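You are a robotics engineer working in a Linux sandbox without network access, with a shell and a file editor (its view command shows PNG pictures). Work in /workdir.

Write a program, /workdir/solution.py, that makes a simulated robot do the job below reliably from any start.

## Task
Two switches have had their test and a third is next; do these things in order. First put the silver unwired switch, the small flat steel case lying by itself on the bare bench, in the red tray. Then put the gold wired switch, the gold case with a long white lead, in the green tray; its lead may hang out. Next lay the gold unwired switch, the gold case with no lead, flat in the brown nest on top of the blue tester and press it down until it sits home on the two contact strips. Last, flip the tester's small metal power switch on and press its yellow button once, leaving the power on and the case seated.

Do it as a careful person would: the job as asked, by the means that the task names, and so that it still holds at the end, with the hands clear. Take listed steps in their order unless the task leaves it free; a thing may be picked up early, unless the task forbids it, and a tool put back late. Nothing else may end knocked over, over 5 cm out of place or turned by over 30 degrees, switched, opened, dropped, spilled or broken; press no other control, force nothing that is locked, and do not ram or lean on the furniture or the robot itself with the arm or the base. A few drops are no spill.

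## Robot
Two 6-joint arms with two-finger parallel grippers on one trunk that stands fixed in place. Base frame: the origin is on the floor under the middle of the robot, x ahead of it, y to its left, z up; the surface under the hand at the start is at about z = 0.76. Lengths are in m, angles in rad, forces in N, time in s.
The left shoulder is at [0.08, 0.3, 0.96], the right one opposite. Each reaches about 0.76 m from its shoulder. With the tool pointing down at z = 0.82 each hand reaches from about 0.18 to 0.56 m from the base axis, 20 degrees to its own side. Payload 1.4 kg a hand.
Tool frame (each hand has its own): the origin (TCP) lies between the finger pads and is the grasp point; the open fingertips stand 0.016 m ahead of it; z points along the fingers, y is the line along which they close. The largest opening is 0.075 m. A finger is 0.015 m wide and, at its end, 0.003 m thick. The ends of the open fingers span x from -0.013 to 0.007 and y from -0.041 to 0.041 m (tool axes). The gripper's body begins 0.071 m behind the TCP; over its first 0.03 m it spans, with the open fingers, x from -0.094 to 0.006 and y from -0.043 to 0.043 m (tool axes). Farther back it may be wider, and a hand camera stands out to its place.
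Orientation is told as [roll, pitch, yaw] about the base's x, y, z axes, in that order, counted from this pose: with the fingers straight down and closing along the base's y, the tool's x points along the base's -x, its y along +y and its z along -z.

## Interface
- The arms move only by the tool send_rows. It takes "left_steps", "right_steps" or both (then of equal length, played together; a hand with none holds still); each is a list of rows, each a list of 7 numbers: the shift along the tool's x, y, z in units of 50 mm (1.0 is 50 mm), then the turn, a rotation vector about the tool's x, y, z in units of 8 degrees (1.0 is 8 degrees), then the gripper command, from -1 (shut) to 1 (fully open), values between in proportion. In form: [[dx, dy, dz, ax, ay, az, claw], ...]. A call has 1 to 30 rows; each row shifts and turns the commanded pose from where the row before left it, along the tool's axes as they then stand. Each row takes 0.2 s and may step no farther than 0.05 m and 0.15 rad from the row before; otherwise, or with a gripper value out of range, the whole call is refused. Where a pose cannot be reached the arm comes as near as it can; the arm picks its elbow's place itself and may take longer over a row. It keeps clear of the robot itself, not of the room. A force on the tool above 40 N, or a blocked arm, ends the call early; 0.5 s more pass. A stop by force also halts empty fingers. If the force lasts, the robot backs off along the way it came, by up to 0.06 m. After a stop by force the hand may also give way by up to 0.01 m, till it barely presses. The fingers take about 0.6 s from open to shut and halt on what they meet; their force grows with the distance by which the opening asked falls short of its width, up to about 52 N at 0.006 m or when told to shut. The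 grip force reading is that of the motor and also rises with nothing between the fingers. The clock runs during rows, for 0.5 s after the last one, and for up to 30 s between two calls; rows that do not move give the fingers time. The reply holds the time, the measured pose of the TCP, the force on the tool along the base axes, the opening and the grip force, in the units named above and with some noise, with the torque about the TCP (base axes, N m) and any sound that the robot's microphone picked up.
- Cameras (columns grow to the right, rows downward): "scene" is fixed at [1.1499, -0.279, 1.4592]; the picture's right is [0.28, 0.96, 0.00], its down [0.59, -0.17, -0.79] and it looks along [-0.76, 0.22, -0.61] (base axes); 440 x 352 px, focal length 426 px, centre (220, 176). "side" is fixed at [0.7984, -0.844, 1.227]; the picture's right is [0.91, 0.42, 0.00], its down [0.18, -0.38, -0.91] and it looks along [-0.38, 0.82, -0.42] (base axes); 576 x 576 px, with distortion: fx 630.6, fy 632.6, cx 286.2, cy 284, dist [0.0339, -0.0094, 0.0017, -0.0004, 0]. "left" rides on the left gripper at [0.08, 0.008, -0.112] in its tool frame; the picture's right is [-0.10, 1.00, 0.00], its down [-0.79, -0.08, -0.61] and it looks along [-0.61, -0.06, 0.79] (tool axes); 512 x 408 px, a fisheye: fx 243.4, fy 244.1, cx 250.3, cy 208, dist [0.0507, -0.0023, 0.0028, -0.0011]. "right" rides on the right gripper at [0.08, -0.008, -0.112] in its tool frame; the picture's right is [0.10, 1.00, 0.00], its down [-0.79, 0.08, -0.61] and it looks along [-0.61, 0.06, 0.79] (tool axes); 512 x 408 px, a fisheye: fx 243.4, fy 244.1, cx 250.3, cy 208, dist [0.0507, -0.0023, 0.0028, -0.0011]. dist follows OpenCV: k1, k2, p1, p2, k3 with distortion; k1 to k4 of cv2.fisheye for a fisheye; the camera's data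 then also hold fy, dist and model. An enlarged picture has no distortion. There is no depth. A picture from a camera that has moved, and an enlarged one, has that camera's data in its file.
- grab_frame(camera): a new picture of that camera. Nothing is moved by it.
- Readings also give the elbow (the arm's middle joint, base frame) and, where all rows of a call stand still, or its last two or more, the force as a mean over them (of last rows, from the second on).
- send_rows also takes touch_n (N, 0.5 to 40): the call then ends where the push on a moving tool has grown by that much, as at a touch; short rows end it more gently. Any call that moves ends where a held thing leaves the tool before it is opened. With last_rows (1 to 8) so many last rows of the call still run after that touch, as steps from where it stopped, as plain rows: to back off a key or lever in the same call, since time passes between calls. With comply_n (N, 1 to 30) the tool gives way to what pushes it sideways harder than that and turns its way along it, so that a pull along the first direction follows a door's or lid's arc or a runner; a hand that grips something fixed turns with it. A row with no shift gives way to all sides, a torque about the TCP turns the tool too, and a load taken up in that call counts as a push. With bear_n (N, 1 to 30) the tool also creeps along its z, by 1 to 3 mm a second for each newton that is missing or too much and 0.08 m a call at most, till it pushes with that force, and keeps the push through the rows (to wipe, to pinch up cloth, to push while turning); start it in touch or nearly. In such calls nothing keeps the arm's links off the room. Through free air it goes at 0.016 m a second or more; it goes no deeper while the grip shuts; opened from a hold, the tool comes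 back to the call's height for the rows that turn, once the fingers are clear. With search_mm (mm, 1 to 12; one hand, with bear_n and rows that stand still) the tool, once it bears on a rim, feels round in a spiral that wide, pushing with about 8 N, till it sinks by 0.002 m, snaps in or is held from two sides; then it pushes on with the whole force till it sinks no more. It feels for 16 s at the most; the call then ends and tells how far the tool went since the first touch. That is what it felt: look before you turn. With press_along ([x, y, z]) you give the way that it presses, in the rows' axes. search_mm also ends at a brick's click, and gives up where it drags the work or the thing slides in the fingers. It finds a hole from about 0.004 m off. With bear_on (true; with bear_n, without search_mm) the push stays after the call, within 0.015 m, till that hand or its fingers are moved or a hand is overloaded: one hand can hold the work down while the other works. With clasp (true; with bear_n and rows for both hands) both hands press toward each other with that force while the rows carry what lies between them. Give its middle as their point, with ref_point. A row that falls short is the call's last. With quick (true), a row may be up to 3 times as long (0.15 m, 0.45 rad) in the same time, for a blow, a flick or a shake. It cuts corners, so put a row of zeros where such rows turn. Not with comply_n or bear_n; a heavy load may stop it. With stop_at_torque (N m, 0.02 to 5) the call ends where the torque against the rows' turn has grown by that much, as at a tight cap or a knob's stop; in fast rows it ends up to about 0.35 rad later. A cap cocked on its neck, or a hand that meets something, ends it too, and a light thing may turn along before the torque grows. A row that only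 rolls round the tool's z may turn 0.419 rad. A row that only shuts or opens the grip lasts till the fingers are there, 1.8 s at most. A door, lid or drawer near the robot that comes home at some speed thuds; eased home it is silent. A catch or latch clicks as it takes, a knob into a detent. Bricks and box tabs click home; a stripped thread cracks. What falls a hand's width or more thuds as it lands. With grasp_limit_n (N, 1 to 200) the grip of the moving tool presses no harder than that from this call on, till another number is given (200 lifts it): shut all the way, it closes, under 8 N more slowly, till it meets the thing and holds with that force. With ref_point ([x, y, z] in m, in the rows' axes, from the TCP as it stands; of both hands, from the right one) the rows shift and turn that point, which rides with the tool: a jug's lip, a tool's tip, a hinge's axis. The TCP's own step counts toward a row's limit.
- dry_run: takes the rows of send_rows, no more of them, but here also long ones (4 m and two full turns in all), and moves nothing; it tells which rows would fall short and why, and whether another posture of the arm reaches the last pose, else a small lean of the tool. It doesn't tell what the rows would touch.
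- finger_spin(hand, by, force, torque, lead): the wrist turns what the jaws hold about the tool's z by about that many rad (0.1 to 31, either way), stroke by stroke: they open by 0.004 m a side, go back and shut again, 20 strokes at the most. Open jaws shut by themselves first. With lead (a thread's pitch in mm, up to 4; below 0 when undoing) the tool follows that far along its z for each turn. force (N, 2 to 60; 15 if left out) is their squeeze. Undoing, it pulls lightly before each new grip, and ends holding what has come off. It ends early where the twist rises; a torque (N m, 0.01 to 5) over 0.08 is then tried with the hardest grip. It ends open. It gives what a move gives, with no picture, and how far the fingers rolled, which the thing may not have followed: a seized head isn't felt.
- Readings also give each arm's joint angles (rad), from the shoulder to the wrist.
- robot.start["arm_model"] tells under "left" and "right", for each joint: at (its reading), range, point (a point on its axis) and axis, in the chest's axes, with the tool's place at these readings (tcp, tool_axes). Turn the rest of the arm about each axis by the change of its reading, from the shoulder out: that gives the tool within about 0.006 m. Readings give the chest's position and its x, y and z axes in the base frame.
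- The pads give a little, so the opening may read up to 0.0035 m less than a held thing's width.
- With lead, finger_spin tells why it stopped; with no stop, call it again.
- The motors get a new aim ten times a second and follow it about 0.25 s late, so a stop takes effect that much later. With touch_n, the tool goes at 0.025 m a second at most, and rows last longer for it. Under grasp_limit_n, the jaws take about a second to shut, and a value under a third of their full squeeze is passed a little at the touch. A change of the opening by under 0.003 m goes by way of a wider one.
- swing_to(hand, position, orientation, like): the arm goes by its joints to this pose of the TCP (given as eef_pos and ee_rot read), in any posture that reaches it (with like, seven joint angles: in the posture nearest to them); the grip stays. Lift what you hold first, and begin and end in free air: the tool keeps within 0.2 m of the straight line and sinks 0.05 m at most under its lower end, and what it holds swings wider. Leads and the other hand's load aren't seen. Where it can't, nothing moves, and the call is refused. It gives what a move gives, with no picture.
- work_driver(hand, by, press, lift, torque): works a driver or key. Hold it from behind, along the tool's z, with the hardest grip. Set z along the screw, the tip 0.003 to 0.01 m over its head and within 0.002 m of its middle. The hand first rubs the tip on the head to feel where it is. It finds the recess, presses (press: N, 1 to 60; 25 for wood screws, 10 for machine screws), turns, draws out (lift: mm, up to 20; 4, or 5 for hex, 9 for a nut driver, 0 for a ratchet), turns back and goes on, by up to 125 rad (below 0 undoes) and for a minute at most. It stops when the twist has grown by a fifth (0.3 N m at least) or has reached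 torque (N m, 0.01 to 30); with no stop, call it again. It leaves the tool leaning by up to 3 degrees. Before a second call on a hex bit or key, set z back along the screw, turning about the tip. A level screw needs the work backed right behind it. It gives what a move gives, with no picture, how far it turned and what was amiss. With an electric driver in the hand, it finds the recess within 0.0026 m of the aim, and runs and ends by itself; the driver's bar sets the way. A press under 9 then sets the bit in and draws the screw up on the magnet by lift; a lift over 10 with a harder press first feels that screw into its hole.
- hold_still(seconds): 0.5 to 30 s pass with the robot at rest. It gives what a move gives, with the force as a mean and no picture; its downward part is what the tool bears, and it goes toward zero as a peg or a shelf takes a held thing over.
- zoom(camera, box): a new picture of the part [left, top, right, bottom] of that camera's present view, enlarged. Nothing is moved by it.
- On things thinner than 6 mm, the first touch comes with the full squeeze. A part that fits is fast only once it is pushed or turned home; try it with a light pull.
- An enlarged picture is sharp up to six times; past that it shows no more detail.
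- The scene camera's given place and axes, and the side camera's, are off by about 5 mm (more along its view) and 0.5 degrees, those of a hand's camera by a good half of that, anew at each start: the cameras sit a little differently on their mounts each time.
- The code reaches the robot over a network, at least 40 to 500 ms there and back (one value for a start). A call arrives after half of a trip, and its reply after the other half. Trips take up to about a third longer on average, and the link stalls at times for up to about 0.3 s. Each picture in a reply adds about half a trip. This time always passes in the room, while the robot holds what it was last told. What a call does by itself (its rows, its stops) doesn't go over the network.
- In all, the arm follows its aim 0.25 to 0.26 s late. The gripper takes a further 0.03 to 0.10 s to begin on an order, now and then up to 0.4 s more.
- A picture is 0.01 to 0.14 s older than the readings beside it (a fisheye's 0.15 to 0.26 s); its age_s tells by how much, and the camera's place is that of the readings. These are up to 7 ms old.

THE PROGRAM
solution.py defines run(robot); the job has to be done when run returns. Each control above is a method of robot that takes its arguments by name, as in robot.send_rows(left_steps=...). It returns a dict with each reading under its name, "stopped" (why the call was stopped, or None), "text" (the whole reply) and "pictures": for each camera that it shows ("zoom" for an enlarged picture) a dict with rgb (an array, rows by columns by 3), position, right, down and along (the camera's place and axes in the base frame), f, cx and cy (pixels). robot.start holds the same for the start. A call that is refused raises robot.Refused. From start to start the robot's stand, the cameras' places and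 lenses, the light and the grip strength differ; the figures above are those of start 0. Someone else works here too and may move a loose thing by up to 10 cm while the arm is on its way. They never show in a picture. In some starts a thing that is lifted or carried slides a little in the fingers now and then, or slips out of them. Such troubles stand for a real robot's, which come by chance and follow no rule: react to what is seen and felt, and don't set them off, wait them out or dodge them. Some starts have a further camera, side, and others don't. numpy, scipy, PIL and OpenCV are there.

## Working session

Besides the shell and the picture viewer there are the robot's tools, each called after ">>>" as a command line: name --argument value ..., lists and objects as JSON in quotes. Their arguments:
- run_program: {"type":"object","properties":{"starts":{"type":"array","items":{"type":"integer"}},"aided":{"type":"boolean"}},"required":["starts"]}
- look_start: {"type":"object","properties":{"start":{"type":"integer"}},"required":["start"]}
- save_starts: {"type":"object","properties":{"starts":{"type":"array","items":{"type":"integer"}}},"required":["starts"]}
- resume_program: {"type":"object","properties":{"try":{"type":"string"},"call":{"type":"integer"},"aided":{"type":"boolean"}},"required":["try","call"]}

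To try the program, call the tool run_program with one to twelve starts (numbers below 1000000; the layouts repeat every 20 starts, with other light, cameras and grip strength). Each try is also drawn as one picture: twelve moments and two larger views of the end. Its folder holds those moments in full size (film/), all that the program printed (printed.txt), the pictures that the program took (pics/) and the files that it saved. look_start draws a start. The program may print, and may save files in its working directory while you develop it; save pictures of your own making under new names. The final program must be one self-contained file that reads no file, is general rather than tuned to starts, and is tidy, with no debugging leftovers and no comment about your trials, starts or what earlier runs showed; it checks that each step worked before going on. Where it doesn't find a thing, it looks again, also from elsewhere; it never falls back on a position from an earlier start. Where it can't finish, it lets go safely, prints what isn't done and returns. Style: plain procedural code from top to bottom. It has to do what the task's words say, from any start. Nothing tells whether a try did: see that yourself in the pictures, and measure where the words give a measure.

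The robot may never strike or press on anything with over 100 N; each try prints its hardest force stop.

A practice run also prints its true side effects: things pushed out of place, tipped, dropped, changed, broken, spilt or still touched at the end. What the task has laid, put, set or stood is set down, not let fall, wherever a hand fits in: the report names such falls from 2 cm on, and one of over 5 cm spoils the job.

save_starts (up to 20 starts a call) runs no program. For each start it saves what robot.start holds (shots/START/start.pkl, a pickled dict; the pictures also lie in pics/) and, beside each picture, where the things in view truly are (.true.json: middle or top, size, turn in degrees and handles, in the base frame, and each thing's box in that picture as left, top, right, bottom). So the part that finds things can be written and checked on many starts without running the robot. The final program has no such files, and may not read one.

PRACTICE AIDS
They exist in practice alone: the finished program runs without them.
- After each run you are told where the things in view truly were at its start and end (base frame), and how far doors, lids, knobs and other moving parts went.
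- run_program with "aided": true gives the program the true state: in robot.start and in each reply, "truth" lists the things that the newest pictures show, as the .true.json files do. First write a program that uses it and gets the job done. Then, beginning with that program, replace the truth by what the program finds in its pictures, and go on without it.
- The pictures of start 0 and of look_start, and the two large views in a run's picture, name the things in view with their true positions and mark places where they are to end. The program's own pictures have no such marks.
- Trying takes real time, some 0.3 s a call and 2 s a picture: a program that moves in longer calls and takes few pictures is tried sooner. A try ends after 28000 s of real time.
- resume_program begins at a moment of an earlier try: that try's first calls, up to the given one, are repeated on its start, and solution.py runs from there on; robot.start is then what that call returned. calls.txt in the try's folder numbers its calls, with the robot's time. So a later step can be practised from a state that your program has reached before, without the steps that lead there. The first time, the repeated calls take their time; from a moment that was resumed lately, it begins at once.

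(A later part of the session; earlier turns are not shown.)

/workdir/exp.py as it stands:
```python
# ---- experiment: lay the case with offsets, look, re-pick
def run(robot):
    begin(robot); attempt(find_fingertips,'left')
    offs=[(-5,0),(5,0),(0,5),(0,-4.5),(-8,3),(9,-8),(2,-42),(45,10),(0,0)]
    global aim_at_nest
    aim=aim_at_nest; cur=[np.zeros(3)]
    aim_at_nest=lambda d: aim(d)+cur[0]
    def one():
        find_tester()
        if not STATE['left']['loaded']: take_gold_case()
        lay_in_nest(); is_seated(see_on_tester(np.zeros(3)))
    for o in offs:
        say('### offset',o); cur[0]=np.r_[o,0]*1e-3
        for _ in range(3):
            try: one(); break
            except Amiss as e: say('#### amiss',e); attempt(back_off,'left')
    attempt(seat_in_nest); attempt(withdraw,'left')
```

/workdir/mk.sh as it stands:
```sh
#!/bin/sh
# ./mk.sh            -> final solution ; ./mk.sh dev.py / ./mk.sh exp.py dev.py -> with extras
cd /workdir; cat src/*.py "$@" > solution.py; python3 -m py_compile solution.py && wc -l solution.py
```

```bash
cd /workdir && cat src/e_bench.py src/f_move.py src/g_pick.py
```

```text
# ---------------------------------------------------------------- seeing the bench

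def top_view(cam, z):
    """A hand camera's tones laid out on a level plane, 1 mm a cell.

    Gives the tones less those of the bench, the cells in view and the cells' places.
    """
    middle = on_plane(cam, (cam["cx"], 0.4 * cam["cy"]), z)
    xs, ys = np.meshgrid(np.arange(-0.2, 0.25, 0.001), np.arange(-0.3, 0.3, 0.001), indexing="ij")
    places = np.dstack([xs + middle[0], ys + middle[1], np.full_like(xs, z)])
    pixels = project(cam, places).astype(np.float32)
    view = cv2.remap(tones(cam), pixels, None, cv2.INTER_LINEAR, borderMode=cv2.BORDER_REPLICATE)
    u, v = np.moveaxis(pixels - [cam["cx"], cam["cy"]], -1, 0) / cam["f"]
    past_fingers = (v < -0.17) | ((np.abs(u) > 0.7) & (v < 0.1))
    in_view = (pixels[..., 1] > 1) & (np.hypot(u, v) < 1.02) & past_fingers
    plain = view[in_view & (np.abs(view[..., 2]) < 0.22) & (np.abs(view[..., 1]) < 0.6)]
    return view - (np.median(plain, axis=0) if len(plain) else 0), in_view, places


def spot_cases(cam, metal, z):
    """Places of case-sized patches in that metal's colour, with how crowded each lies."""
    view, in_view, places = top_view(cam, z)
    view = cv2.medianBlur(np.ascontiguousarray(cv2.medianBlur(view, 5)[::2, ::2]), 5)
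    in_view, places = in_view[::2, ::2], places[::2, ::2]
    warm, green = view[..., 1], view[..., 2]
    if metal == "gold":
        likely = (warm > 0.27) & (warm < 0.95) & (green > -0.05)
    else:
        likely = (warm > -0.12) & (warm < 0.25) & (green > -0.15) & (green < -0.015)
    view = view * np.float32([0.2, 1, 3])
    angles = np.arange(16) * np.pi / 8
    rings = np.array([[np.roll(view, (round(r * np.cos(a)), round(r * np.sin(a))), (0, 1))
                       for a in angles] for r in (13, 20)])
    apart = np.sort(np.linalg.norm(rings[0] - view, axis=-1), axis=0)[1]
    score = cv2.GaussianBlur(np.minimum(apart, 0.5) * likely, (0, 0), 2.5)
    peaks = (score == ndimage.maximum_filter(score, 15)) & in_view
    spots = []
    for i, j in zip(*np.nonzero(peaks & (score > (0.15 if metal == "gold" else 0.04)))):
        around = rings[:, :, i, j].reshape(-1, 3)
        crowd = np.minimum(np.linalg.norm(around - np.median(around, axis=0), axis=1), 0.3).mean()
        spots.append((places[i, j], crowd / score[i, j]))
    return spots


def has_lead(cam, centre):
    """Whether a thin white line leads away from a case."""
    brightness = tones(cam)[..., 0]
    width = 2 * int(0.003 * cam["f"] / np.linalg.norm(centre - cam["position"])) + 3
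    thin = cv2.morphologyEx(brightness, cv2.MORPH_TOPHAT, np.ones((width, width)))
    angles = np.linspace(0, 2 * np.pi, 360, endpoint=False)
    ring = np.stack([np.cos(angles), np.sin(angles), 0 * angles], -1)
    traced = np.ones(360, bool)
    for radius in np.arange(0.022, 0.043, 0.002):
        values = np.nan_to_num(sample(thin, project(cam, centre + radius * ring))[:, 0])
        traced = ndimage.maximum_filter1d(traced, 21, mode="wrap") & (values > 0.2)
    return bool(traced.any())


def spot_tray(cam, colour, bench):
    """Fits a tray's silhouette to the largest patch of its colour; None if there is none."""
    z = bench + TRAY_HEIGHT
    view, in_view, places = top_view(cam, z)
    if colour == "red":
        mask = (view[..., 2] < -0.22) & (view[..., 1] > 0.35)
    else:
        mask = (view[..., 2] > 0.11) & (view[..., 1] < 0.25)
    mask = ndimage.binary_opening(mask & in_view, np.ones((3, 3)))
    labels, count = ndimage.label(ndimage.binary_closing(mask, np.ones((5, 5))))
    sizes = np.bincount(labels.ravel())[1:]
    if count == 0 or sizes.max() < 5000:
        return None
    patch = labels == sizes.argmax() + 1
    points = places[patch][:, :2]
    angles = np.arange(36) * np.pi / 18
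    ways = np.stack([np.cos(angles), np.sin(angles)])
    spans = points @ ways
    whole = ndimage.minimum_filter(in_view, 11)[patch][spans.argmax(0)]
    spans = spans.max(0)
    eye = cam["position"]
    rim = (TRAY - 0.002) * [[1, 1], [1, -1], [-1, 1], [-1, -1]]

    def misfit(x):
        top = rim @ turn(UP * x[2])[:2, :2].T + x[:2]
        foot = eye[:2] + (top - eye[:2]) * (eye[2] - z) / (eye[2] - bench)
        gaps = (np.vstack([top, foot]) @ ways).max(0) - spans
        return np.where(whole, gaps, np.minimum(gaps, 0) + 0.02 * gaps)

    fit = min((least_squares(misfit, [*points.mean(0), yaw], loss="soft_l1", f_scale=0.003)
               for yaw in (0, 0.8, -0.8, 1.57)), key=lambda f: f.cost)
    if np.median(np.abs(fit.fun[whole])) > 0.012 if whole.any() else True:
        return None
    return {"centre": np.r_[fit.x[:2], bench], "axes": turn(UP * fit.x[2]), "whole": whole.mean()}


def spot_fingertip(cam, without, point):
    """The pixel of a fingertip near point, found by what another picture shows without it."""
    edges = [np.linalg.norm(np.gradient(cv2.GaussianBlur(c["rgb"].astype(np.float32), (0, 0), 1.5),
                                        axis=(0, 1)), axis=(0, -1)) for c in (cam, without)]
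    new = edges[0] - 1.3 * cv2.dilate(edges[1], np.ones((3, 3))) > 1.5
    scale = cam["f"] / np.linalg.norm(point - cam["position"])
    v, u = np.indices(new.shape)
    aside, below = np.array([u, v]) - project(cam, point)[:, None, None]
    new &= (np.abs(aside) < 0.016 * scale) & (np.abs(below - 0.004 * scale) < 0.016 * scale)
    labels = ndimage.label(new, np.ones((3, 3)))[0]
    finger = new & (np.bincount(labels.ravel())[labels] > 60)
    if not finger.any():
        return None
    end = finger & (v < v[finger].min() + 0.0015 * scale)
    return np.array([u[end].mean(), v[finger].min() + 2.0])


# ---------------------------------------------------------------- moving

def begin(robot):
    STATE.update(robot=robot, reading=robot.start, heard=False, tester=None, trays={})
    for hand in SHOULDERS:
        place, axes = read_pose(hand)
        STATE[hand] = {
            "mount": carried(robot.start["pictures"][hand], place, axes.T, np.zeros(3)),
            "offset": np.zeros(3), "twist": np.eye(3), "bench": BENCH_Z,
            "opening": WIDEST, "loaded": False, "case at": None,
        }


def tool_axes(yaw, tilt):
    return turn(UP * yaw) @ turn([0, tilt, 0]) @ DOWN


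def read_pose(hand):
    reading = STATE["reading"]
    axes = Rotation.from_euler("xyz", reading[hand + "_ee_rot"]).as_matrix() @ DOWN
    return np.array(reading[hand + "_eef_pos"]), axes


def pose(hand):
    """The tool's place and axes, with the lean that the camera has shown."""
    place, axes = read_pose(hand)
    return place, axes @ STATE[hand]["twist"]


def tips(hand):
    place, axes = pose(hand)
    return place + axes @ TIP


def width(hand):
    return STATE["reading"][hand + "_grip_width"]


def force(hand):
    reading = STATE["reading"]
    return np.array(reading.get(hand + "_mean force", reading[hand + "_wrist_force"]))


def reaches(hand, point, axes):
    return np.linalg.norm(point + axes @ (WRIST - TIP) - SHOULDERS[hand]) < WRIST_REACH


def play(hand, rows):
    """Sends rows of shifts and turns in the tool's axes (m, rad) and lets the hand settle."""
    claw = 2 * STATE[hand]["opening"] / WIDEST - 1
    scale = np.r_[[0.05] * 3, [np.radians(8)] * 3]
    steps = [[*(row / scale).tolist(), claw] for row in [*rows, np.zeros(6), np.zeros(6)]]
    STATE["reading"] = STATE["robot"].send_rows(**{hand + "_steps": steps}, grasp_limit_n=GRIP_FORCE)
    STATE["heard"] |= "click" in STATE["reading"]["text"]
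    if STATE[hand]["loaded"]:
        STATE[hand]["case at"] = tips(hand)
    if STATE[hand]["loaded"] and width(hand) < 0.012:
        STATE[hand]["loaded"] = False
        raise Amiss("the case slipped out of the fingers")
    if STATE["reading"]["stopped"]:
        raise Amiss(f"the {hand} hand was stopped: {STATE['reading']['stopped']}")


def shift(hand, by, axes=None, opening=None, pace=0.025):
    """Shifts the hand's aim by a vector in the base frame and turns it to axes."""
    if opening is not None:
        STATE[hand]["opening"] = float(opening)
    now = read_pose(hand)[1]
    spin = np.zeros(3)
    if axes is not None:
        spin = Rotation.from_matrix(now.T @ axes @ STATE[hand]["twist"].T).as_rotvec()
    count = int(min(28, np.ceil(max(np.linalg.norm(by) / pace, np.linalg.norm(spin) / 0.1, 1))))
    play(hand, [np.r_[(now @ turn(spin * i / count)).T @ by, spin] / count for i in range(count)])


def grip(hand, opening):
    """Sets the fingers and waits for them; a held case is let go by any opening."""
    if opening > 0:
        STATE[hand]["loaded"] = False
    for _ in range(3):
        before = width(hand)
        shift(hand, np.zeros(3), opening=opening)
        if abs(width(hand) - opening) < 0.002 or abs(width(hand) - before) < 0.001:
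            break


def go(hand, point, axes, opening=None, close_enough=0.008):
    """Brings the fingertips to a point. The soft joints stop short, so the aim is made good."""
    for _ in range(3):
        shift(hand, point - axes @ TIP - pose(hand)[0], axes, opening)
        if np.linalg.norm(tips(hand) - point) < close_enough:
            break


def rise(hand, z):
    """Lifts the fingertips straight up to at least that height."""
    for _ in range(3):
        if tips(hand)[2] < z:
            shift(hand, UP * (z + 0.008 - tips(hand)[2]), pace=0.015)


def creep(hand, point, way, step=STEP):
    """One short step along way, steered onto the line through point; gives how far it got."""
    before = tips(hand)
    off = point - before
    shift(hand, way * step + np.clip(0.8 * (off - way * (off @ way)), -0.3 * step, 0.3 * step))
    return (tips(hand) - before) @ way


def descend(hand, point, height):
    """Creeps down over point till the fingertips are at that height above it."""
    for _ in range(14):
        left = tips(hand)[2] - point[2] - height
        if left > 0.0008:
            creep(hand, point, -UP, min(STEP, left))


def lower_onto(hand, point):
    """Lowers the fingertips over point till something bears them."""
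    lag, free = 0.0, None
    for _ in range(30):
        gone = creep(hand, point, -UP)
        lag += STEP - gone
        push = force(hand)[2]
        if gone > 0.7 * STEP:
            lag, free = 0.0, min(push, 3)
        if push > 10 or (free is not None and lag > 0.005 and push > free + 1.5):
            return
        if tips(hand)[2] < point[2] - 0.014:
            break
    raise Amiss("nothing was felt under the fingers")


def press(hand, newtons):
    """From just above a thing, presses down once with about that force; gives the force felt."""
    axes, rows = read_pose(hand)[1], []
    for _ in range(newtons + 1):
        rows.append((GIVE @ axes).ravel())
        axes = axes @ turn(rows[-1][3:])
    play(hand, rows)
    felt = force(hand)[2]
    lift = np.r_[read_pose(hand)[1].T @ UP * 0.01, np.zeros(3)]
    play(hand, [-row for row in rows[::-1]] + [lift] * 2)
    return felt


# ---------------------------------------------------------------- looking

def carried(cam, origin, rotation, to):
    """A camera turned about origin and moved with it to another place."""
    moved = {key: rotation @ np.array(cam[key]) for key in ("right", "down", "along")}
    return {**cam, **moved, "position": to + rotation @ (np.array(cam["position"]) - origin)}


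def corrected(hand, cam):
    place, axes = read_pose(hand)
    true_axes = axes @ STATE[hand]["twist"]
    return carried(cam, place, true_axes @ axes.T, place + true_axes @ STATE[hand]["offset"])


def look(hand):
    return corrected(hand, STATE["robot"].grab_frame(camera=hand)["pictures"][hand])


def hand_camera(hand):
    place, axes = pose(hand)
    return carried(STATE[hand]["mount"], np.zeros(3), axes, place)


def look_closely(hand, point, radius):
    """An enlarged picture of what lies within radius of point."""
    cam = hand_camera(hand)
    half = int(np.clip(cam["f"] * radius / np.linalg.norm(point - cam["position"]), 43, 120))
    limits = np.array(cam["rgb"].shape[1::-1]) - half
    u, v = (int(n) for n in np.clip(project(cam, point), half, limits))
    reply = STATE["robot"].zoom(camera=hand, box=[u - half, v - half, u + half, v + half])
    return corrected(hand, reply["pictures"]["zoom"])


def find_fingertips(hand):
    """Learns where the hand's camera truly sits, from where it shows the open fingertips.

    As a check, the shut ones must show halfway between them.
    """
    for _ in range(4):
        grip(hand, WIDEST)
        point, axes = tips(hand), pose(hand)[1]
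        across = axes[:, 1] * (width(hand) + FINGER_END)
        opened = look_closely(hand, point, 0.056)
        grip(hand, 0)
        shut = look_closely(hand, tips(hand), 0.056)
        pixels = [spot_fingertip(opened, shut, point + side * across) for side in (-0.5, 0.5)]
        pixels.append(spot_fingertip(shut, opened, tips(hand)))
        if all(pixel is not None for pixel in pixels):
            rays = np.array([ray(opened, pixel) for pixel in pixels])
            lengths = np.linalg.lstsq(rays[:2].T * [-1, 1], across, rcond=None)[0]
            sight = lengths @ rays[:2] / 2
            off = point - opened["position"] - sight
            if np.linalg.norm(np.cross(sight, rays[2])) < 0.001 and np.linalg.norm(off) < 0.014:
                STATE[hand]["offset"] = axes.T @ off
                return
        shift(hand, np.array([0.015, 0, 0.02]))
    raise Amiss(f"the {hand} fingertips were not seen")


def correct(hand, fix, thing):
    """Turns the hand's axes by fix, if that is plausible; gives a seen thing as it then stands."""
    place, axes = read_pose(hand)
    twist = axes.T @ fix @ axes @ STATE[hand]["twist"]
    if Rotation.from_matrix(twist).magnitude() > 0.25:
        return thing
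    STATE[hand]["twist"] = twist
    return {**thing, "centre": place + fix @ (thing["centre"] - place), "axes": fix @ thing["axes"]}


def take_as_level(hand, thing):
    """Learns the hand's lean from a thing that lies level."""
    if lean(thing["axes"]) > MOST_LEAN:
        return thing
    return correct(hand, turn(unit(np.cross(thing["axes"][:, 2], UP)) * lean(thing["axes"])), thing)


def take_as_still(hand, before, thing):
    """Learns the hand's heading from a thing that it has seen from two places."""
    moved = (thing["seen from"] - before["seen from"])[:2]
    seemed = moved + (before["centre"] - thing["centre"])[:2]
    if np.linalg.norm(moved) < 0.07 or abs(np.linalg.norm(seemed) - np.linalg.norm(moved)) > 0.015:
        return thing
    angle = np.arctan2(moved[1], moved[0]) - np.arctan2(seemed[1], seemed[0])
    return correct(hand, turn(UP * wrap(angle, 2 * np.pi)), thing)


# ---------------------------------------------------------------- finding and picking

def lookouts(hand, near=None):
    """Moves the hand to one lookout over its side of the bench after another,
    beginning over near, and yields the picture from each."""
    shoulder = SHOULDERS[hand][1]
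    spots = [(x, np.sign(shoulder) * y, 0) for x, y in LOOKOUTS]
    if near is not None:
        spots.sort(key=lambda spot: np.linalg.norm(spot[:2] - near[:2]))
        spots[:0] = [(near[0] - 0.02, near[1], 0), (*near[:2], 1.1 * np.sign(near[1] - shoulder))]
    for x, y, yaw in spots:
        point = np.array([x, y, BENCH_Z + 0.17])
        choices = [tool_axes(yaw, tilt) for tilt in (-0.4, -0.5, -0.6, -0.7, -0.8, -0.9)]
        axes = next((a for a in choices if reaches(hand, point, a)), None)
        if axes is not None:
            rise(hand, BENCH_Z + 0.11)
            go(hand, point, axes, close_enough=0.03)
            yield look(hand)


def flat_poses(yaws=np.radians(np.arange(-90, 90, 10))):
    return [turn(UP * yaw) for yaw in yaws]


def within(point, outline, margin=0.0):
    return all(low - margin < value < high + margin for value, (low, high) in zip(point, outline))


def in_tray(tray, point):
    off = tray["axes"].T @ (point - tray["centre"])
    return bool(np.all(np.abs(off[:2]) < TRAY - 0.004) and off[2] < TRAY_HEIGHT)


def clear_way(start, way):
    """How far one gets from start in that direction before meeting a tray."""
    for length in np.arange(0, 0.2, 0.002):
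        if any(in_tray(tray, start + length * unit(way)) for tray in STATE["trays"].values()):
            return length
    return np.inf


def over_tester(point):
    if STATE["tester"] is None:
        return False
    return within(from_nest(point), PANEL, 0.01) and from_nest(point)[2] > -NEST_HEIGHT / 2


def on_ground(hand, cam, point):
    """The middle of a case that is seen in line with point: on the tester, or else on the bench."""
    pixel = project(cam, point)
    if STATE["tester"]:
        place = on_plane(cam, pixel, STATE["tester"]["centre"][2])
        if over_tester(place):
            return place
    return on_plane(cam, pixel, STATE[hand]["bench"] + CASE[2])


def find_case(hand, metal, wired):
    """The case of that kind that lies most by itself, or else near where it last was."""
    near, z = STATE[hand]["case at"], STATE[hand]["bench"] + CASE[2]
    for cam in lookouts(hand, near):
        spots = [(on_ground(hand, cam, place), crowding)
                 for place, crowding in spot_cases(cam, metal, z + CASE[2])]
        if near is None:
            ranks = [crowding / 0.35 for _, crowding in spots]
        else:
            ranks = [crowding + np.linalg.norm((place - near)[:2]) / 0.25 for place, crowding in spots]
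        tries = [(spots[i][0], 0.012) for i in np.argsort(ranks)[:3] if ranks[i] < 1]
        if near is not None:
            height = STATE["tester"]["centre"][2] if over_tester(near) else z
            tries.append((np.r_[near[:2], height], 0.05))
        for place, slack in tries:
            close, raised = look_closely(hand, place, slack + 0.023), over_tester(place)
            case = fit_case(close, metal, place, flat_poses(), slack, raised)
            if case is None or not may_be(metal, close, case):
                continue
            case["centre"] = on_ground(hand, close, case["centre"])
            known = metal != "gold" or raised or (wired and near is not None)
            if known or has_lead(cam, case["centre"]) == wired:
                STATE[hand]["case at"] = case["centre"]
                return case
    raise Amiss("the case was not found")


def see_case(hand, metal, case, slack):
    """The case once more, within slack of where it was just seen; or None."""
    poses = flat_poses(heading(case["axes"]) + np.array([-0.3, -0.15, 0, 0.15, 0.3]))
    close = look_closely(hand, case["centre"], slack + 0.015)
    return fit_case(close, metal, case["centre"], poses, slack)


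def follow_case(hand, metal, case, slack):
    """Looks at a case again on the way to it; None if a tray hides too much of it."""
    seen = see_case(hand, metal, case, slack)
    foot = case["centre"] + 0.015 * BACK - CASE[2] * UP
    if clear_way(foot, hand_camera(hand)["position"] - foot) < np.inf:
        return seen if seen and lean(seen["axes"]) < MOST_LEAN else None
    if seen is None:
        raise Amiss("the case is no longer where it was")
    return seen


def reaching_axes(hand, point, yaw, tilt=None):
    """Tool axes that reach point, tilted no farther than need be beyond tilt."""
    for needed in np.arange(tilt or USUAL_TILT[hand], -0.91, -0.06):
        if reaches(hand, point, tool_axes(yaw, needed)):
            return tool_axes(yaw, needed)
    raise Amiss("the place is out of reach")


def grasp_axes(hand, case):
    """Tool axes that reach the case with the fingers at its ends, or else at its sides.

    Close behind a tray the fingers come down steeply.
    """
    yaw = wrap(heading(case["axes"]), np.pi)
    if abs(yaw) > 1.05:
        yaw = wrap(yaw + np.pi / 2, np.pi)
    cramped = clear_way(case["centre"], BACK) < 0.048
    return reaching_axes(hand, case["centre"], yaw, -0.08 if cramped else None)


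def grasp_point(hand, case):
    """On the case's ground and, since the fingers slant, a little past its middle."""
    return case["centre"] + turn(UP * heading(grasp_axes(hand, case))) @ [0.0025, 0, -CASE[2]]


def straddle(hand, case, opening):
    """Sets the open fingertips on the ground at both sides of a case."""
    foot = grasp_point(hand, case)
    go(hand, foot + 0.036 * UP, grasp_axes(hand, case), opening)
    shift(hand, np.r_[(foot - tips(hand))[:2], -0.018])
    lower_onto(hand, foot)


def close_on_case(hand):
    grip(hand, 0)
    if not 0.014 < width(hand) < 0.028:
        raise Amiss("the fingers did not close on the case")
    STATE[hand]["loaded"] = True


def pick(hand, metal, case):
    """Takes a case from the bench, looking again at each stage of the way down."""
    gap = clear_way(case["centre"], BACK)
    if gap < 0.04:  # If the tray hides it from now on, it lies this close behind its wall.
        case["centre"] = case["centre"] + (gap - 0.019) * BACK
    for height, slack in ((0.065, 0.035), (0.04, 0.016)):
        go(hand, case["centre"] + height * UP, grasp_axes(hand, case), 0.044, 0.012)
        seen = follow_case(hand, metal, case, slack)
        if seen:
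            case = take_as_level(hand, seen)
    if abs(case["centre"][2] - BENCH_Z) < 0.025:
        STATE[hand]["bench"] = case["centre"][2] - CASE[2]
    straddle(hand, case, 0.044)
    case = follow_case(hand, metal, case, 0.016) or case
    off = turn(UP * heading(pose(hand)[1])).T @ (grasp_point(hand, case) - tips(hand))
    if np.any(np.abs(off) > (0.006, 0.009, 0.007)):
        raise Amiss("the fingers came down beside the case")
    STATE[hand]["taken from"] = tips(hand)
    close_on_case(hand)


def set_down(hand, point):
    """Lowers the held case onto the ground at point and lets go."""
    shift(hand, np.r_[(point - tips(hand))[:2], -0.6 * np.clip(tips(hand)[2] - point[2] - 0.02, 0, 1)])
    lower_onto(hand, point)
    if tips(hand)[2] > point[2] + 0.018:
        raise Amiss("something is in the way of the case")
    grip(hand, width(hand) + 0.012)
    rise(hand, point[2] + 0.07)


def put_back(hand, yaw=0.0):
    """Sets the held case down again where it was taken from the bench."""
    point = STATE[hand]["taken from"]
    rise(hand, tips(hand)[2] + 0.015)
    go(hand, np.r_[point[:2], tips(hand)[2]], reaching_axes(hand, point, yaw), close_enough=0.015)
    set_down(hand, point)
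```

```bash
cd /workdir && cat src/h_tray.py src/i_nest.py src/j_run.py src/d_tester.py
```

```text
# ---------------------------------------------------------------- the trays

def see_tray(colour):
    return spot_tray(look("right"), colour, STATE["right"]["bench"])


def find_tray(colour, near=None):
    """A tray seen whole; a glimpse of it tells where to look next."""
    for cam in lookouts("right", near):
        tray = spot_tray(cam, colour, STATE["right"]["bench"])
        if tray and tray["whole"] < 0.8 and next(lookouts("right", tray["centre"]), None):
            tray = see_tray(colour)
        if tray and tray["whole"] > 0.5:
            return tray
    raise Amiss(f"the {colour} tray was not found")


def bring_over_tray(colour, tray):
    """Carries the held case just over the tray's rim to its middle; gives the tray as it stands."""
    clear = STATE["right"]["bench"] + TRAY_HEIGHT + 0.015
    for _ in range(4):
        rise("right", clear)
        over = np.r_[tray["centre"][:2], clear + 0.008]
        go("right", over, reaching_axes("right", tray["centre"], 0), close_enough=0.02)
        tray = see_tray(colour) or find_tray(colour, tray["centre"])
        if np.linalg.norm((tray["centre"] - tips("right"))[:2]) < 0.015:
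            return tray
    raise Amiss(f"the hand did not get over the {colour} tray")


def put_in_tray(metal, wired, colour):
    trays = STATE["trays"]
    trays[colour] = find_tray(colour, trays[colour]["centre"] if colour in trays else None)
    if not STATE["right"]["loaded"]:
        case = find_case("right", metal, wired)
        if in_tray(trays[colour], case["centre"]):
            return
        pick("right", metal, case)
    trays[colour] = bring_over_tray(colour, trays[colour])
    set_down("right", trays[colour]["centre"] + 0.003 * UP)
    laid = {"centre": STATE["right"]["case at"] + CASE[2] * UP, "axes": np.eye(3)}
    case = see_case("right", metal, laid, 0.025)
    trays[colour] = see_tray(colour) or find_tray(colour, trays[colour]["centre"])
    if case is None or not in_tray(trays[colour], case["centre"]):
        raise Amiss(f"the case is not seen in the {colour} tray")


# ---------------------------------------------------------------- the tester

def on_tester(point):
    return STATE["tester"]["centre"] + STATE["tester"]["axes"] @ point


def from_nest(point):
    return STATE["tester"]["axes"].T @ (point - STATE["tester"]["centre"])


def tester_axes(point):
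    return reaching_axes("left", on_tester(point), heading(STATE["tester"]["axes"]))


def find_tester():
    near = STATE["tester"] and on_tester(np.array([-0.1, -0.03, 0]))
    for cam in lookouts("left", near):
        tester = spot_tester(cam)
        if tester and tester["support"] > 0.6:
            STATE["tester"] = take_as_level("left", {**tester, "seen from": pose("left")[0]})
            return
    raise Amiss("the tester was not found")


def see_tester(close=None):
    """Looks at the tester once more, from the left hand over it."""
    cams = [look("left")] + ([close] if close else [])
    seen = fit_tester(cams, STATE["tester"]["centre"], STATE["tester"]["axes"])
    if seen is None or seen["support"] < 0.55:
        seen = spot_tester(cams[0])
    if seen is None or seen["support"] < 0.5:
        raise Amiss("the tester is not in view")
    STATE["tester"] = {**seen, "seen from": pose("left")[0]}


def aim_at_nest(distances):
    """Where the left fingertips must go for the held case to lie in the pocket.

    The case's distance from the camera is hard to see, so distances gathers it from every look.
    """
    middle = tips("left") + CASE[2] * UP
    close = look_closely("left", middle - 0.006 * UP, 0.033)
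    case = fit_held_case(close, middle, turn(UP * heading(pose("left")[1])))
    if case is None:
        put_back("left")
        raise Amiss("the case hung askew in the fingers")
    sight = case["centre"] - close["position"]
    distances.append(np.linalg.norm(sight))
    centre = close["position"] + unit(sight) * np.median(distances[-3:])
    see_tester(close)
    return tips("left") + on_tester(CASE[2] * UP) - centre


def lay_in_nest():
    """Carries the held case over the nest, steers it down to the pocket and lets go.

    The fingers would jam in the pocket, so they open just above its rim.
    """
    before, distances, height = STATE["tester"], [], RIM_Z + 0.002
    rise("left", before["centre"][2] + 0.02)
    go("left", before["centre"] + 0.035 * UP, tester_axes(0.035 * UP))
    see_tester()
    STATE["tester"] = take_as_still("left", before, take_as_level("left", STATE["tester"]))
    for _ in range(5):
        goal = aim_at_nest(distances)
        go("left", goal + 0.042 * UP, tester_axes(0.035 * UP))
        shift("left", np.r_[(goal - tips("left"))[:2], -0.012])
        for stage in (0.027, 0.019):
            descend("left", goal, stage)
            goal = aim_at_nest(distances)
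        descend("left", goal, height)
        if np.all(np.abs(goal + height * UP - tips("left")) < 0.0015):
            grip("left", width("left") + 0.006)
            if width("left") > 2 * CASE[1] + 0.002:
                rise("left", goal[2] + 0.035)
                return
            close_on_case("left")
        rise("left", goal[2] + 0.025)
    raise Amiss("the case could not be brought over the pocket")


def see_on_tester(place):
    """The gold case near a place on the tester, in the tester's own axes; or None."""
    place = np.r_[place[:2], CASE[2] + (0 if within(place, NEST) else PANEL_Z)]
    close = look_closely("left", on_tester(place), 0.037)
    see_tester(close)
    base = STATE["tester"]["axes"]
    poses = [base @ turn([0, tilt, 0]) @ axes for axes in flat_poses() for tilt in (0, 0.17)]
    case = fit_case(close, "gold", on_tester(place), poses, 0.016, sunk=True)
    return case and {"centre": from_nest(case["centre"]), "axes": base.T @ case["axes"]}


def is_seated(case):
    """Whether a case lies flat in the pocket.

    On the near rim it would seem to be in place too, but its top would slope away.
    """
    return bool(case and np.all(np.abs(case["centre"][:2]) < SEAT_PLAY) and case["axes"][0, 2] < 0.04)


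def hover_over(point, axes, opening):
    rise("left", on_tester(point)[2] + 0.03)
    go("left", on_tester(point) + 0.042 * UP, axes, opening)
    see_tester()


def come_down_on(point, axes, opening):
    """Brings the left fingertips straight down to a point of the tester."""
    for _ in range(4):
        hover_over(point, axes, opening)
        spot = on_tester(point)
        shift("left", np.r_[(spot - tips("left"))[:2], -0.016])
        descend("left", spot, 0.008)
        if np.abs(spot - tips("left"))[:2].max() < 0.0025:
            descend("left", spot, 0.001)
            return
    raise Amiss("the fingers could not be brought to the place")


def press_on(point, newtons):
    """Presses down once on a point of the tester with the shut fingertips; gives the force felt."""
    # The aim goes back as it goes down, so the tips start a little ahead.
    come_down_on(point + (0.0015, 0, 0), tester_axes(point + 0.04 * UP), 0)
    felt = press("left", newtons)
    rise("left", on_tester(point)[2] + 0.035)
    return felt


def pick_from_tester(place):
    """Takes the gold case up again from near a place on the tester."""
    hover_over(place, tester_axes(place + 0.04 * UP), 0.04)
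    case = see_on_tester(place)
    if case is None:
        raise Amiss("the case is no longer where it was")
    case = {"centre": on_tester(case["centre"]), "axes": STATE["tester"]["axes"] @ case["axes"]}
    foot = from_nest(grasp_point("left", case))
    come_down_on(foot + 0.011 * UP, grasp_axes("left", case), 0.04)
    lower_onto("left", on_tester(foot))
    close_on_case("left")


def take_gold_case():
    """Picks up the gold unwired case by its ends, turning it on the bench first if need be."""
    for _ in range(4):
        case = find_case("left", "gold", False)
        if over_tester(case["centre"]):
            pick_from_tester(from_nest(case["centre"]))
        else:
            pick("left", "gold", case)
        if width("left") > CASE[0] + CASE[1] - 0.001:
            return
        put_back("left", heading(pose("left")[1]) - 0.8 * np.sign(wrap(heading(case["axes"]), np.pi)))
    raise Amiss("the case could not be gripped by its ends")


def seat_in_nest():
    if STATE["tester"] is None:
        find_tester()
    middle, case, last = np.zeros(3), None, STATE["left"]["case at"]
    if not STATE["left"]["loaded"] and last is not None and over_tester(last):
        hover_over(middle, tester_axes(0.04 * UP), 0.04)
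        case = see_on_tester(middle)
    if not is_seated(case):
        if not STATE["left"]["loaded"]:
            take_gold_case()
        lay_in_nest()
        case = see_on_tester(middle)
    if not is_seated(case):
        raise Amiss("the case does not lie in the pocket")
    if press_on(case["centre"] + CASE[2] * UP, 10) < 5:
        raise Amiss("the press on the case was not felt")
    if not is_seated(see_on_tester(middle)):
        raise Amiss("the case does not sit home")


def display_shows_text():
    """Whether the tester's display, blank without power, has dark letters on it."""
    xs, ys = (np.interp(np.linspace(0.15, 0.85, count), (0, 1), span)
              for count, span in zip((30, 150), DISPLAY))
    points = np.array([on_tester(np.array([x, y, DISPLAY_Z])) for x in xs for y in ys])
    close = look_closely("left", points.mean(0), 0.06)
    green = sample(close["rgb"][..., 1].astype(np.float32), project(close, points))
    return np.mean(green < 0.6 * np.nanpercentile(green, 80)) > 0.04


def switch_on():
    """Pinches the power switch's lever and pushes it over till it clicks."""
    end = on_tester(LEVER + (0.02, 0, 0))
    way = end - SHOULDERS["left"]
    axes = reaching_axes("left", end, np.arctan2(way[1], way[0]))
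    hover_over(LEVER, axes, 0.02)
    if display_shows_text():
        return
    come_down_on(LEVER, axes, 0.02)
    grip("left", 0)
    if not 0.003 < width("left") < 0.012:
        raise Amiss("the fingers did not close on the power switch")
    STATE["heard"] = False
    for _ in range(13):
        if not STATE["heard"]:
            shift("left", STATE["tester"]["axes"] @ [STEP, 0, STEP / 2], axes)
    grip("left", 0.02)
    hover_over(LEVER, axes, 0.02)
    if not display_shows_text():
        raise Amiss("the display stays blank")


def push_button():
    """Presses the yellow button, unless it has clicked already."""
    if not STATE["heard"]:
        press_on(BUTTON, 5)
    if not STATE["heard"]:
        raise Amiss("the button did not click")


# ---------------------------------------------------------------- the job

def back_off(hand):
    """Gets the hand free after a step went amiss; a held case stays held."""
    if not STATE[hand]["loaded"] and width(hand) > 0.002:
        grip(hand, max(width(hand), 0.02))
    rise(hand, min(tips(hand)[2] + 0.05, BENCH_Z + 0.12))
    if hand == "left":
        find_tester()


def withdraw(hand):
    """Puts a case that is still held back where it was taken, and takes the hand out of the way."""
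    if STATE[hand]["loaded"]:
        put_back(hand)
    rise(hand, BENCH_Z + 0.13)
    rest = np.array([0.4, SHOULDERS[hand][1], BENCH_Z + 0.18])
    go(hand, rest, tool_axes(0, -0.4), close_enough=0.04)


def attempt(step, *args):
    """Whether a step worked; what went amiss is printed."""
    try:
        step(*args)
    except (Amiss, STATE["robot"].Refused) as trouble:
        print(f"{step.__name__}: {trouble}")
        return False
    return True


def run(robot):
    begin(robot)
    for hand in SHOULDERS:
        attempt(find_fingertips, hand)
    job = [
        ("silver unwired switch in the red tray", "right", put_in_tray, "silver", False, "red"),
        ("gold wired switch in the green tray", "right", put_in_tray, "gold", True, "green"),
        ("gold unwired switch seated in the nest", "left", seat_in_nest),
        ("power switch on", "left", switch_on),
        ("yellow button pressed", "left", push_button),
    ]
    while job:
        _, hand, *step = job[0]
        STATE[hand]["case at"], STATE["heard"] = None, False
        for _ in range(6):
            if attempt(*step):
                job.pop(0)
                break
            attempt(back_off, hand)
        else:
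            print("Not done:", "; ".join(name for name, *_ in job))
            break
    for hand in SHOULDERS:
        attempt(withdraw, hand)
# ---------------------------------------------------------------- seeing the tester

def tester_edges():
    """Points on the tester's outlines, their directions and their bright sides."""
    points, along, bright = [], [], []
    for xs, ys, z, sign, count, sides in TESTER_OUTLINES:
        for side in sides:
            t = np.linspace(0.08, 0.92, count)
            across, end = side // 2, side % 2
            line = np.full((count, 3), z)
            line[:, across] = (xs, ys)[across][end]
            line[:, 1 - across] = np.interp(t, (0, 1), (ys, xs)[across])
            points.extend(line)
            along += [np.eye(3)[1 - across]] * count
            bright += [np.eye(3)[across] * sign * (1 - 2 * end)] * count
    return np.array(points), np.array(along), np.array(bright)


def find_tester_edges(cam, points, along, bright, reach):
    pixels, normals = edge_normals(cam, points, along, bright)
    offsets = np.arange(-reach - 1, reach + 1.01, 0.5)
    green = cv2.GaussianBlur(cam["rgb"][..., 1].astype(np.float32), (0, 0), 0.6)
    profiles = sample(green, pixels[:, None] + offsets[:, None] * normals[:, None])[..., 0]
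    rise, offsets = np.nan_to_num(profiles[:, 2:] - profiles[:, :-2]), offsets[1:-1]
    index = 1 + (rise * np.exp(-0.5 * (offsets / reach) ** 2))[:, 1:-1].argmax(1)
    seen = (rise[np.arange(len(index)), index] > 5) & np.isfinite(profiles).all(1)
    return pixels + peak_offsets(rise, index, offsets)[:, None] * normals, normals, seen


def fit_tester(cams, centre, axes, reaches=(12, 8, 6, 4, 3, 2, 2)):
    """Fits the tester's outlines to a wide picture and any enlarged ones; None if they don't fit."""
    points, along, bright = tester_edges()
    x = np.zeros(6)
    for reach in reaches:
        now = turn(x[:3]) @ axes
        used = cams if reach < 5 else cams[:1]
        edges = [find_tester_edges(cam, points @ now.T + centre + x[3:], along @ now.T,
                                   bright @ now.T, reach * (cam["f"] / cams[0]["f"]) ** 0.7)
                 for cam in used]

        def misfit(x):
            moved = points @ (turn(x[:3]) @ axes).T + centre + x[3:]
            gaps = [((project(cam, moved) - found) * normals).sum(1)[seen]
                    for cam, (found, normals, seen) in zip(used, edges)]
            return np.concatenate(gaps + [x[:3] / 0.2, x[3:] / 0.03])

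        fit = least_squares(misfit, x, loss="cauchy", f_scale=reach / 4, x_scale=0.01)
        x = fit.x
    support = (np.abs(fit.fun[:edges[0][2].sum()]) < 0.7).sum() / len(points)
    if support < 0.4:
        return None
    return {"centre": centre + x[3:], "axes": turn(x[:3]) @ axes, "support": support}


def blobs(mask, least):
    """Middles and areas of a mask's patches, the largest first."""
    _, _, stats, middles = cv2.connectedComponentsWithStats(mask.astype(np.uint8))
    patches = [(m, s[4]) for m, s in zip(middles[1:], stats[1:]) if s[4] >= least]
    return sorted(patches, key=lambda p: -p[1])


def spot_tester(cam):
    """Finds the tester by its yellow button beside its brown nest."""
    r, g, b = np.moveaxis(np.log(cam["rgb"].astype(np.float32) + 8), -1, 0)
    z = BENCH_Z + NEST_HEIGHT
    buttons = blobs((g - b > 0.5) & (r - g < 0.4) & (cam["rgb"][..., 0] > 110), 40)[:4]
    nests = blobs((r - g > 0.25) & (r - g < 0.9) & (g - b > 0.1), 150)[:4]
    fits = []
    for button, _ in buttons:
        for nest, _ in nests:
            centre = on_plane(cam, nest, z)
            line = centre - on_plane(cam, button, z)
            if not 0.05 < np.linalg.norm(line) < 0.10:
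                continue
            axes = turn(UP * (np.arctan2(line[1], line[0]) - np.arctan2(-BUTTON[1], -BUTTON[0])))
            nearer = np.linalg.norm(BUTTON) / np.linalg.norm(line)
            for scale in (1.0, nearer):
                place = cam["position"] + scale * (centre - cam["position"])
                fits.append(fit_tester([cam], place, axes, (16, 12, 8, 6, 4, 3, 2, 2)))
    return max(filter(None, fits), key=lambda f: f["support"], default=None)
```

```bash
cd /workdir && ./mk.sh >/dev/null; sed '/# ---- dev hooks/,$d' runs/016_start28/solution.py > /tmp/good.py; diff /tmp/good.py solution.py
```

```text
12a13
> BACK = np.array([-1.0, 0.0, 0.0])
23a25
> MOST_LEAN = 0.18
26c28,31
< TILTS = {"right": (-0.5, -0.56, -0.62, -0.68), "left": (-0.66, -0.72, -0.78, -0.84, -0.9)}
---
> USUAL_TILT = {"right": -0.5, "left": -0.66}
> # Where a hand looks for things: x, and y toward its own side.
> LOOKOUTS = ((0.47, 0.25), (0.38, 0.25), (0.56, 0.22), (0.47, 0.1),
>             (0.37, 0.08), (0.47, 0.4), (0.34, 0.38), (0.3, 0.22))
317a323,335
> def may_be(metal, cam, case):
>     """Whether a case has that metal's colour, wherever glare leaves it one."""
>     t = np.linspace(-0.95, 0.95, 11)
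>     points = np.array([(x, y, z) for x in t for y in t for z in (-0.5, 0.9)]) * CASE
>     pixels = project(cam, points @ case["axes"].T + case["centre"])
>     colours = sample(cam["rgb"].astype(np.float32), pixels)
>     colours = colours[colours.max(1) < 245]
>     if len(colours) < 5:
>         return metal == "gold"
>     yellow = np.median(yellowness(colours))
>     return yellow > 0.14 if metal == "gold" else yellow < 0.3
> 
> 
325,329c343,346
<     fits = [f for f in fits if min(f["support"], f["match"]) > 0.55 and (not sunk or has_plain_top(cam, f))]
<     if not fits:
<         return None
<     best = max(fits, key=lambda f: f["support"] + f["match"])
<     return gauge_case(cam, best) if metal == "gold" and not sunk else best
---
>     fits = [f for f in fits if min(f["support"], f["match"]) > 0.55]
>     fits = [f for f in fits if not sunk or has_plain_top(cam, f)]
>     best = max(fits, key=lambda f: f["support"] + f["match"], default=None)
>     return gauge_case(cam, best) if best and metal == "gold" and not sunk else best
544,548c561,564
<     middle = project(cam, point)
<     new &= (np.abs(u - middle[0]) < 0.016 * scale) & (np.abs(v - middle[1] - 0.004 * scale) < 0.016 * scale)
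<     labels, count = ndimage.label(new, np.ones((3, 3)))
<     sizes = np.bincount(labels.ravel())
<     finger = new & (sizes[labels] > 60)
---
>     aside, below = np.array([u, v]) - project(cam, point)[:, None, None]
>     new &= (np.abs(aside) < 0.016 * scale) & (np.abs(below - 0.004 * scale) < 0.016 * scale)
>     labels = ndimage.label(new, np.ones((3, 3)))[0]
>     finger = new & (np.bincount(labels.ravel())[labels] > 60)
558c574
<     STATE.update(robot=robot, reading=robot.start, heard=False, tester=None)
---
>     STATE.update(robot=robot, reading=robot.start, heard=False, tester=None, trays={})
641c657
< def go(hand, point, axes, opening=None, within=0.008):
---
> def go(hand, point, axes, opening=None, close_enough=0.008):
645c661
<         if np.linalg.norm(tips(hand) - point) < within:
---
>         if np.linalg.norm(tips(hand) - point) < close_enough:
718a735,739
> def hand_camera(hand):
>     place, axes = pose(hand)
>     return carried(STATE[hand]["mount"], np.zeros(3), axes, place)
> 
> 
721,722c742
<     place, axes = pose(hand)
<     cam = carried(STATE[hand]["mount"], np.zeros(3), axes, place)
---
>     cam = hand_camera(hand)
731,743c751,773
<     """Learns where the hand's camera truly sits, from where it shows the open fingertips."""
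<     across = pose(hand)[1][:, 1] * (width(hand) + FINGER_END)
<     opened = look_closely(hand, tips(hand), 0.056)
<     grip(hand, 0)
<     shut = look_closely(hand, tips(hand), 0.056)
<     pixels = [spot_fingertip(opened, shut, tips(hand) + side * across) for side in (-0.5, 0.5)]
<     if any(pixel is None for pixel in pixels):
<         return
<     rays = np.array([ray(opened, pixel) for pixel in pixels])
<     lengths = np.linalg.lstsq(rays.T * [-1, 1], across, rcond=None)[0]
<     off = tips(hand) - opened["position"] - lengths @ rays / 2
<     if np.linalg.norm(off) < 0.013:
<         STATE[hand]["offset"] = pose(hand)[1].T @ off
---
>     """Learns where the hand's camera truly sits, from where it shows the open fingertips.
> 
>     As a check, the shut ones must show halfway between them.
>     """
>     for _ in range(4):
>         grip(hand, WIDEST)
>         point, axes = tips(hand), pose(hand)[1]
>         across = axes[:, 1] * (width(hand) + FINGER_END)
>         opened = look_closely(hand, point, 0.056)
>         grip(hand, 0)
>         shut = look_closely(hand, tips(hand), 0.056)
>         pixels = [spot_fingertip(opened, shut, point + side * across) for side in (-0.5, 0.5)]
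>         pixels.append(spot_fingertip(shut, opened, tips(hand)))
>         if all(pixel is not None for pixel in pixels):
>             rays = np.array([ray(opened, pixel) for pixel in pixels])
>             lengths = np.linalg.lstsq(rays[:2].T * [-1, 1], across, rcond=None)[0]
>             sight = lengths @ rays[:2] / 2
>             off = point - opened["position"] - sight
>             if np.linalg.norm(np.cross(sight, rays[2])) < 0.001 and np.linalg.norm(off) < 0.014:
>                 STATE[hand]["offset"] = axes.T @ off
>                 return
>         shift(hand, np.array([0.015, 0, 0.02]))
>     raise Amiss(f"the {hand} fingertips were not seen")
758c788
<     if lean(thing["axes"]) > 0.18:
---
>     if lean(thing["axes"]) > MOST_LEAN:
778,780c808,809
<     side = np.sign(SHOULDERS[hand][1])
<     spots = [(x, side * y) for x, y in ((0.47, 0.25), (0.38, 0.25), (0.56, 0.22), (0.47, 0.1),
<                                         (0.37, 0.08), (0.47, 0.4), (0.34, 0.38), (0.3, 0.22))]
---
>     shoulder = SHOULDERS[hand][1]
>     spots = [(x, np.sign(shoulder) * y, 0) for x, y in LOOKOUTS]
782,783c811,813
<         spots = [near[:2] - (0.02, 0)] + sorted(spots, key=lambda s: np.linalg.norm(s - near[:2]))
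<     for x, y in spots:
---
>         spots.sort(key=lambda spot: np.linalg.norm(spot[:2] - near[:2]))
>         spots[:0] = [(near[0] - 0.02, near[1], 0), (*near[:2], 1.1 * np.sign(near[1] - shoulder))]
>     for x, y, yaw in spots:
785c815
<         choices = [tool_axes(0, tilt) for tilt in (-0.4, -0.5, -0.6, -0.7, -0.8, -0.9)]
---
>         choices = [tool_axes(yaw, tilt) for tilt in (-0.4, -0.5, -0.6, -0.7, -0.8, -0.9)]
789c819
<             go(hand, point, axes, within=0.03)
---
>             go(hand, point, axes, close_enough=0.03)
800a831,843
> def in_tray(tray, point):
>     off = tray["axes"].T @ (point - tray["centre"])
>     return bool(np.all(np.abs(off[:2]) < TRAY - 0.004) and off[2] < TRAY_HEIGHT)
> 
> 
> def clear_way(start, way):
>     """How far one gets from start in that direction before meeting a tray."""
>     for length in np.arange(0, 0.2, 0.002):
>         if any(in_tray(tray, start + length * unit(way)) for tray in STATE["trays"].values()):
>             return length
>     return np.inf
> 
> 
830c873
<             tries.append((np.r_[near[:2], height], 0.035))
---
>             tries.append((np.r_[near[:2], height], 0.05))
834c877,881
<             if case and (metal != "gold" or raised or has_lead(cam, case["centre"]) == wired):
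---
>             if case is None or not may_be(metal, close, case):
>                 continue
>             case["centre"] = on_ground(hand, close, case["centre"])
>             known = metal != "gold" or raised or (wired and near is not None)
>             if known or has_lead(cam, case["centre"]) == wired:
840,841c887,888
< def see_case(hand, metal, case, slack=0.016):
<     """The case once more, within slack of where it was just seen."""
---
> def see_case(hand, metal, case, slack):
>     """The case once more, within slack of where it was just seen; or None."""
843,844c890,900
<     case = fit_case(look_closely(hand, case["centre"], slack + 0.015), metal, case["centre"], poses, slack)
<     if case is None:
---
>     close = look_closely(hand, case["centre"], slack + 0.015)
>     return fit_case(close, metal, case["centre"], poses, slack)
> 
> 
> def follow_case(hand, metal, case, slack):
>     """Looks at a case again on the way to it; None if a tray hides too much of it."""
>     seen = see_case(hand, metal, case, slack)
>     foot = case["centre"] + 0.015 * BACK - CASE[2] * UP
>     if clear_way(foot, hand_camera(hand)["position"] - foot) < np.inf:
>         return seen if seen and lean(seen["axes"]) < MOST_LEAN else None
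>     if seen is None:
846c902
<     return case
---
>     return seen
849,852c905,909
< def reaching_axes(hand, point, yaw):
<     for tilt in TILTS[hand]:
<         if reaches(hand, point, tool_axes(yaw, tilt)):
<             return tool_axes(yaw, tilt)
---
> def reaching_axes(hand, point, yaw, tilt=None):
>     """Tool axes that reach point, tilted no farther than need be beyond tilt."""
>     for needed in np.arange(tilt or USUAL_TILT[hand], -0.91, -0.06):
>         if reaches(hand, point, tool_axes(yaw, needed)):
>             return tool_axes(yaw, needed)
857,859c914,922
<     """Tool axes that reach the case with the fingers at its ends, or else at its sides."""
<     along = wrap(heading(case["axes"]), np.pi)
<     return reaching_axes(hand, case["centre"], along if abs(along) < 1.05 else wrap(along + np.pi / 2, np.pi))
---
>     """Tool axes that reach the case with the fingers at its ends, or else at its sides.
> 
>     Close behind a tray the fingers come down steeply.
>     """
>     yaw = wrap(heading(case["axes"]), np.pi)
>     if abs(yaw) > 1.05:
>         yaw = wrap(yaw + np.pi / 2, np.pi)
>     cramped = clear_way(case["centre"], BACK) < 0.048
>     return reaching_axes(hand, case["centre"], yaw, -0.08 if cramped else None)
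883a947,949
>     gap = clear_way(case["centre"], BACK)
>     if gap < 0.04:  # If the tray hides it from now on, it lies this close behind its wall.
>         case["centre"] = case["centre"] + (gap - 0.019) * BACK
886c952,954
<         case = take_as_level(hand, see_case(hand, metal, case, slack))
---
>         seen = follow_case(hand, metal, case, slack)
>         if seen:
>             case = take_as_level(hand, seen)
890c958
<     case = see_case(hand, metal, case)
---
>     case = follow_case(hand, metal, case, 0.016) or case
912c980
<     go(hand, np.r_[point[:2], tips(hand)[2]], reaching_axes(hand, point, yaw), within=0.015)
---
>     go(hand, np.r_[point[:2], tips(hand)[2]], reaching_axes(hand, point, yaw), close_enough=0.015)
939c1007
<         go("right", over, reaching_axes("right", tray["centre"], 0), within=0.02)
---
>         go("right", over, reaching_axes("right", tray["centre"], 0), close_enough=0.02)
946,950d1013
< def lies_in(tray, case):
<     off = tray["axes"].T @ (case["centre"] - tray["centre"])
<     return bool(np.all(np.abs(off[:2]) < TRAY) and off[2] < TRAY_HEIGHT - 0.01)
< 
< 
952c1015,1016
<     tray = STATE[colour] = find_tray(colour, STATE[colour]["centre"] if colour in STATE else None)
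---
>     trays = STATE["trays"]
>     trays[colour] = find_tray(colour, trays[colour]["centre"] if colour in trays else None)
955c1019
<         if lies_in(tray, case):
---
>         if in_tray(trays[colour], case["centre"]):
958,963c1022,1028
<     tray = STATE[colour] = bring_over_tray(colour, tray)
<     set_down("right", tray["centre"] + 0.003 * UP)
<     case = see_case("right", metal, {"centre": STATE["right"]["case at"] + CASE[2] * UP,
<                                      "axes": np.eye(3)}, 0.025)
<     if not lies_in(see_tray(colour) or find_tray(colour, tray["centre"]), case):
<         raise Amiss(f"the case is not in the {colour} tray")
---
>     trays[colour] = bring_over_tray(colour, trays[colour])
>     set_down("right", trays[colour]["centre"] + 0.003 * UP)
>     laid = {"centre": STATE["right"]["case at"] + CASE[2] * UP, "axes": np.eye(3)}
>     case = see_case("right", metal, laid, 0.025)
>     trays[colour] = see_tray(colour) or find_tray(colour, trays[colour]["centre"])
>     if case is None or not in_tray(trays[colour], case["centre"]):
>         raise Amiss(f"the case is not seen in the {colour} tray")
1198c1263
<     go(hand, rest, tool_axes(0, -0.4), within=0.04)
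---
>     go(hand, rest, tool_axes(0, -0.4), close_enough=0.04)
```

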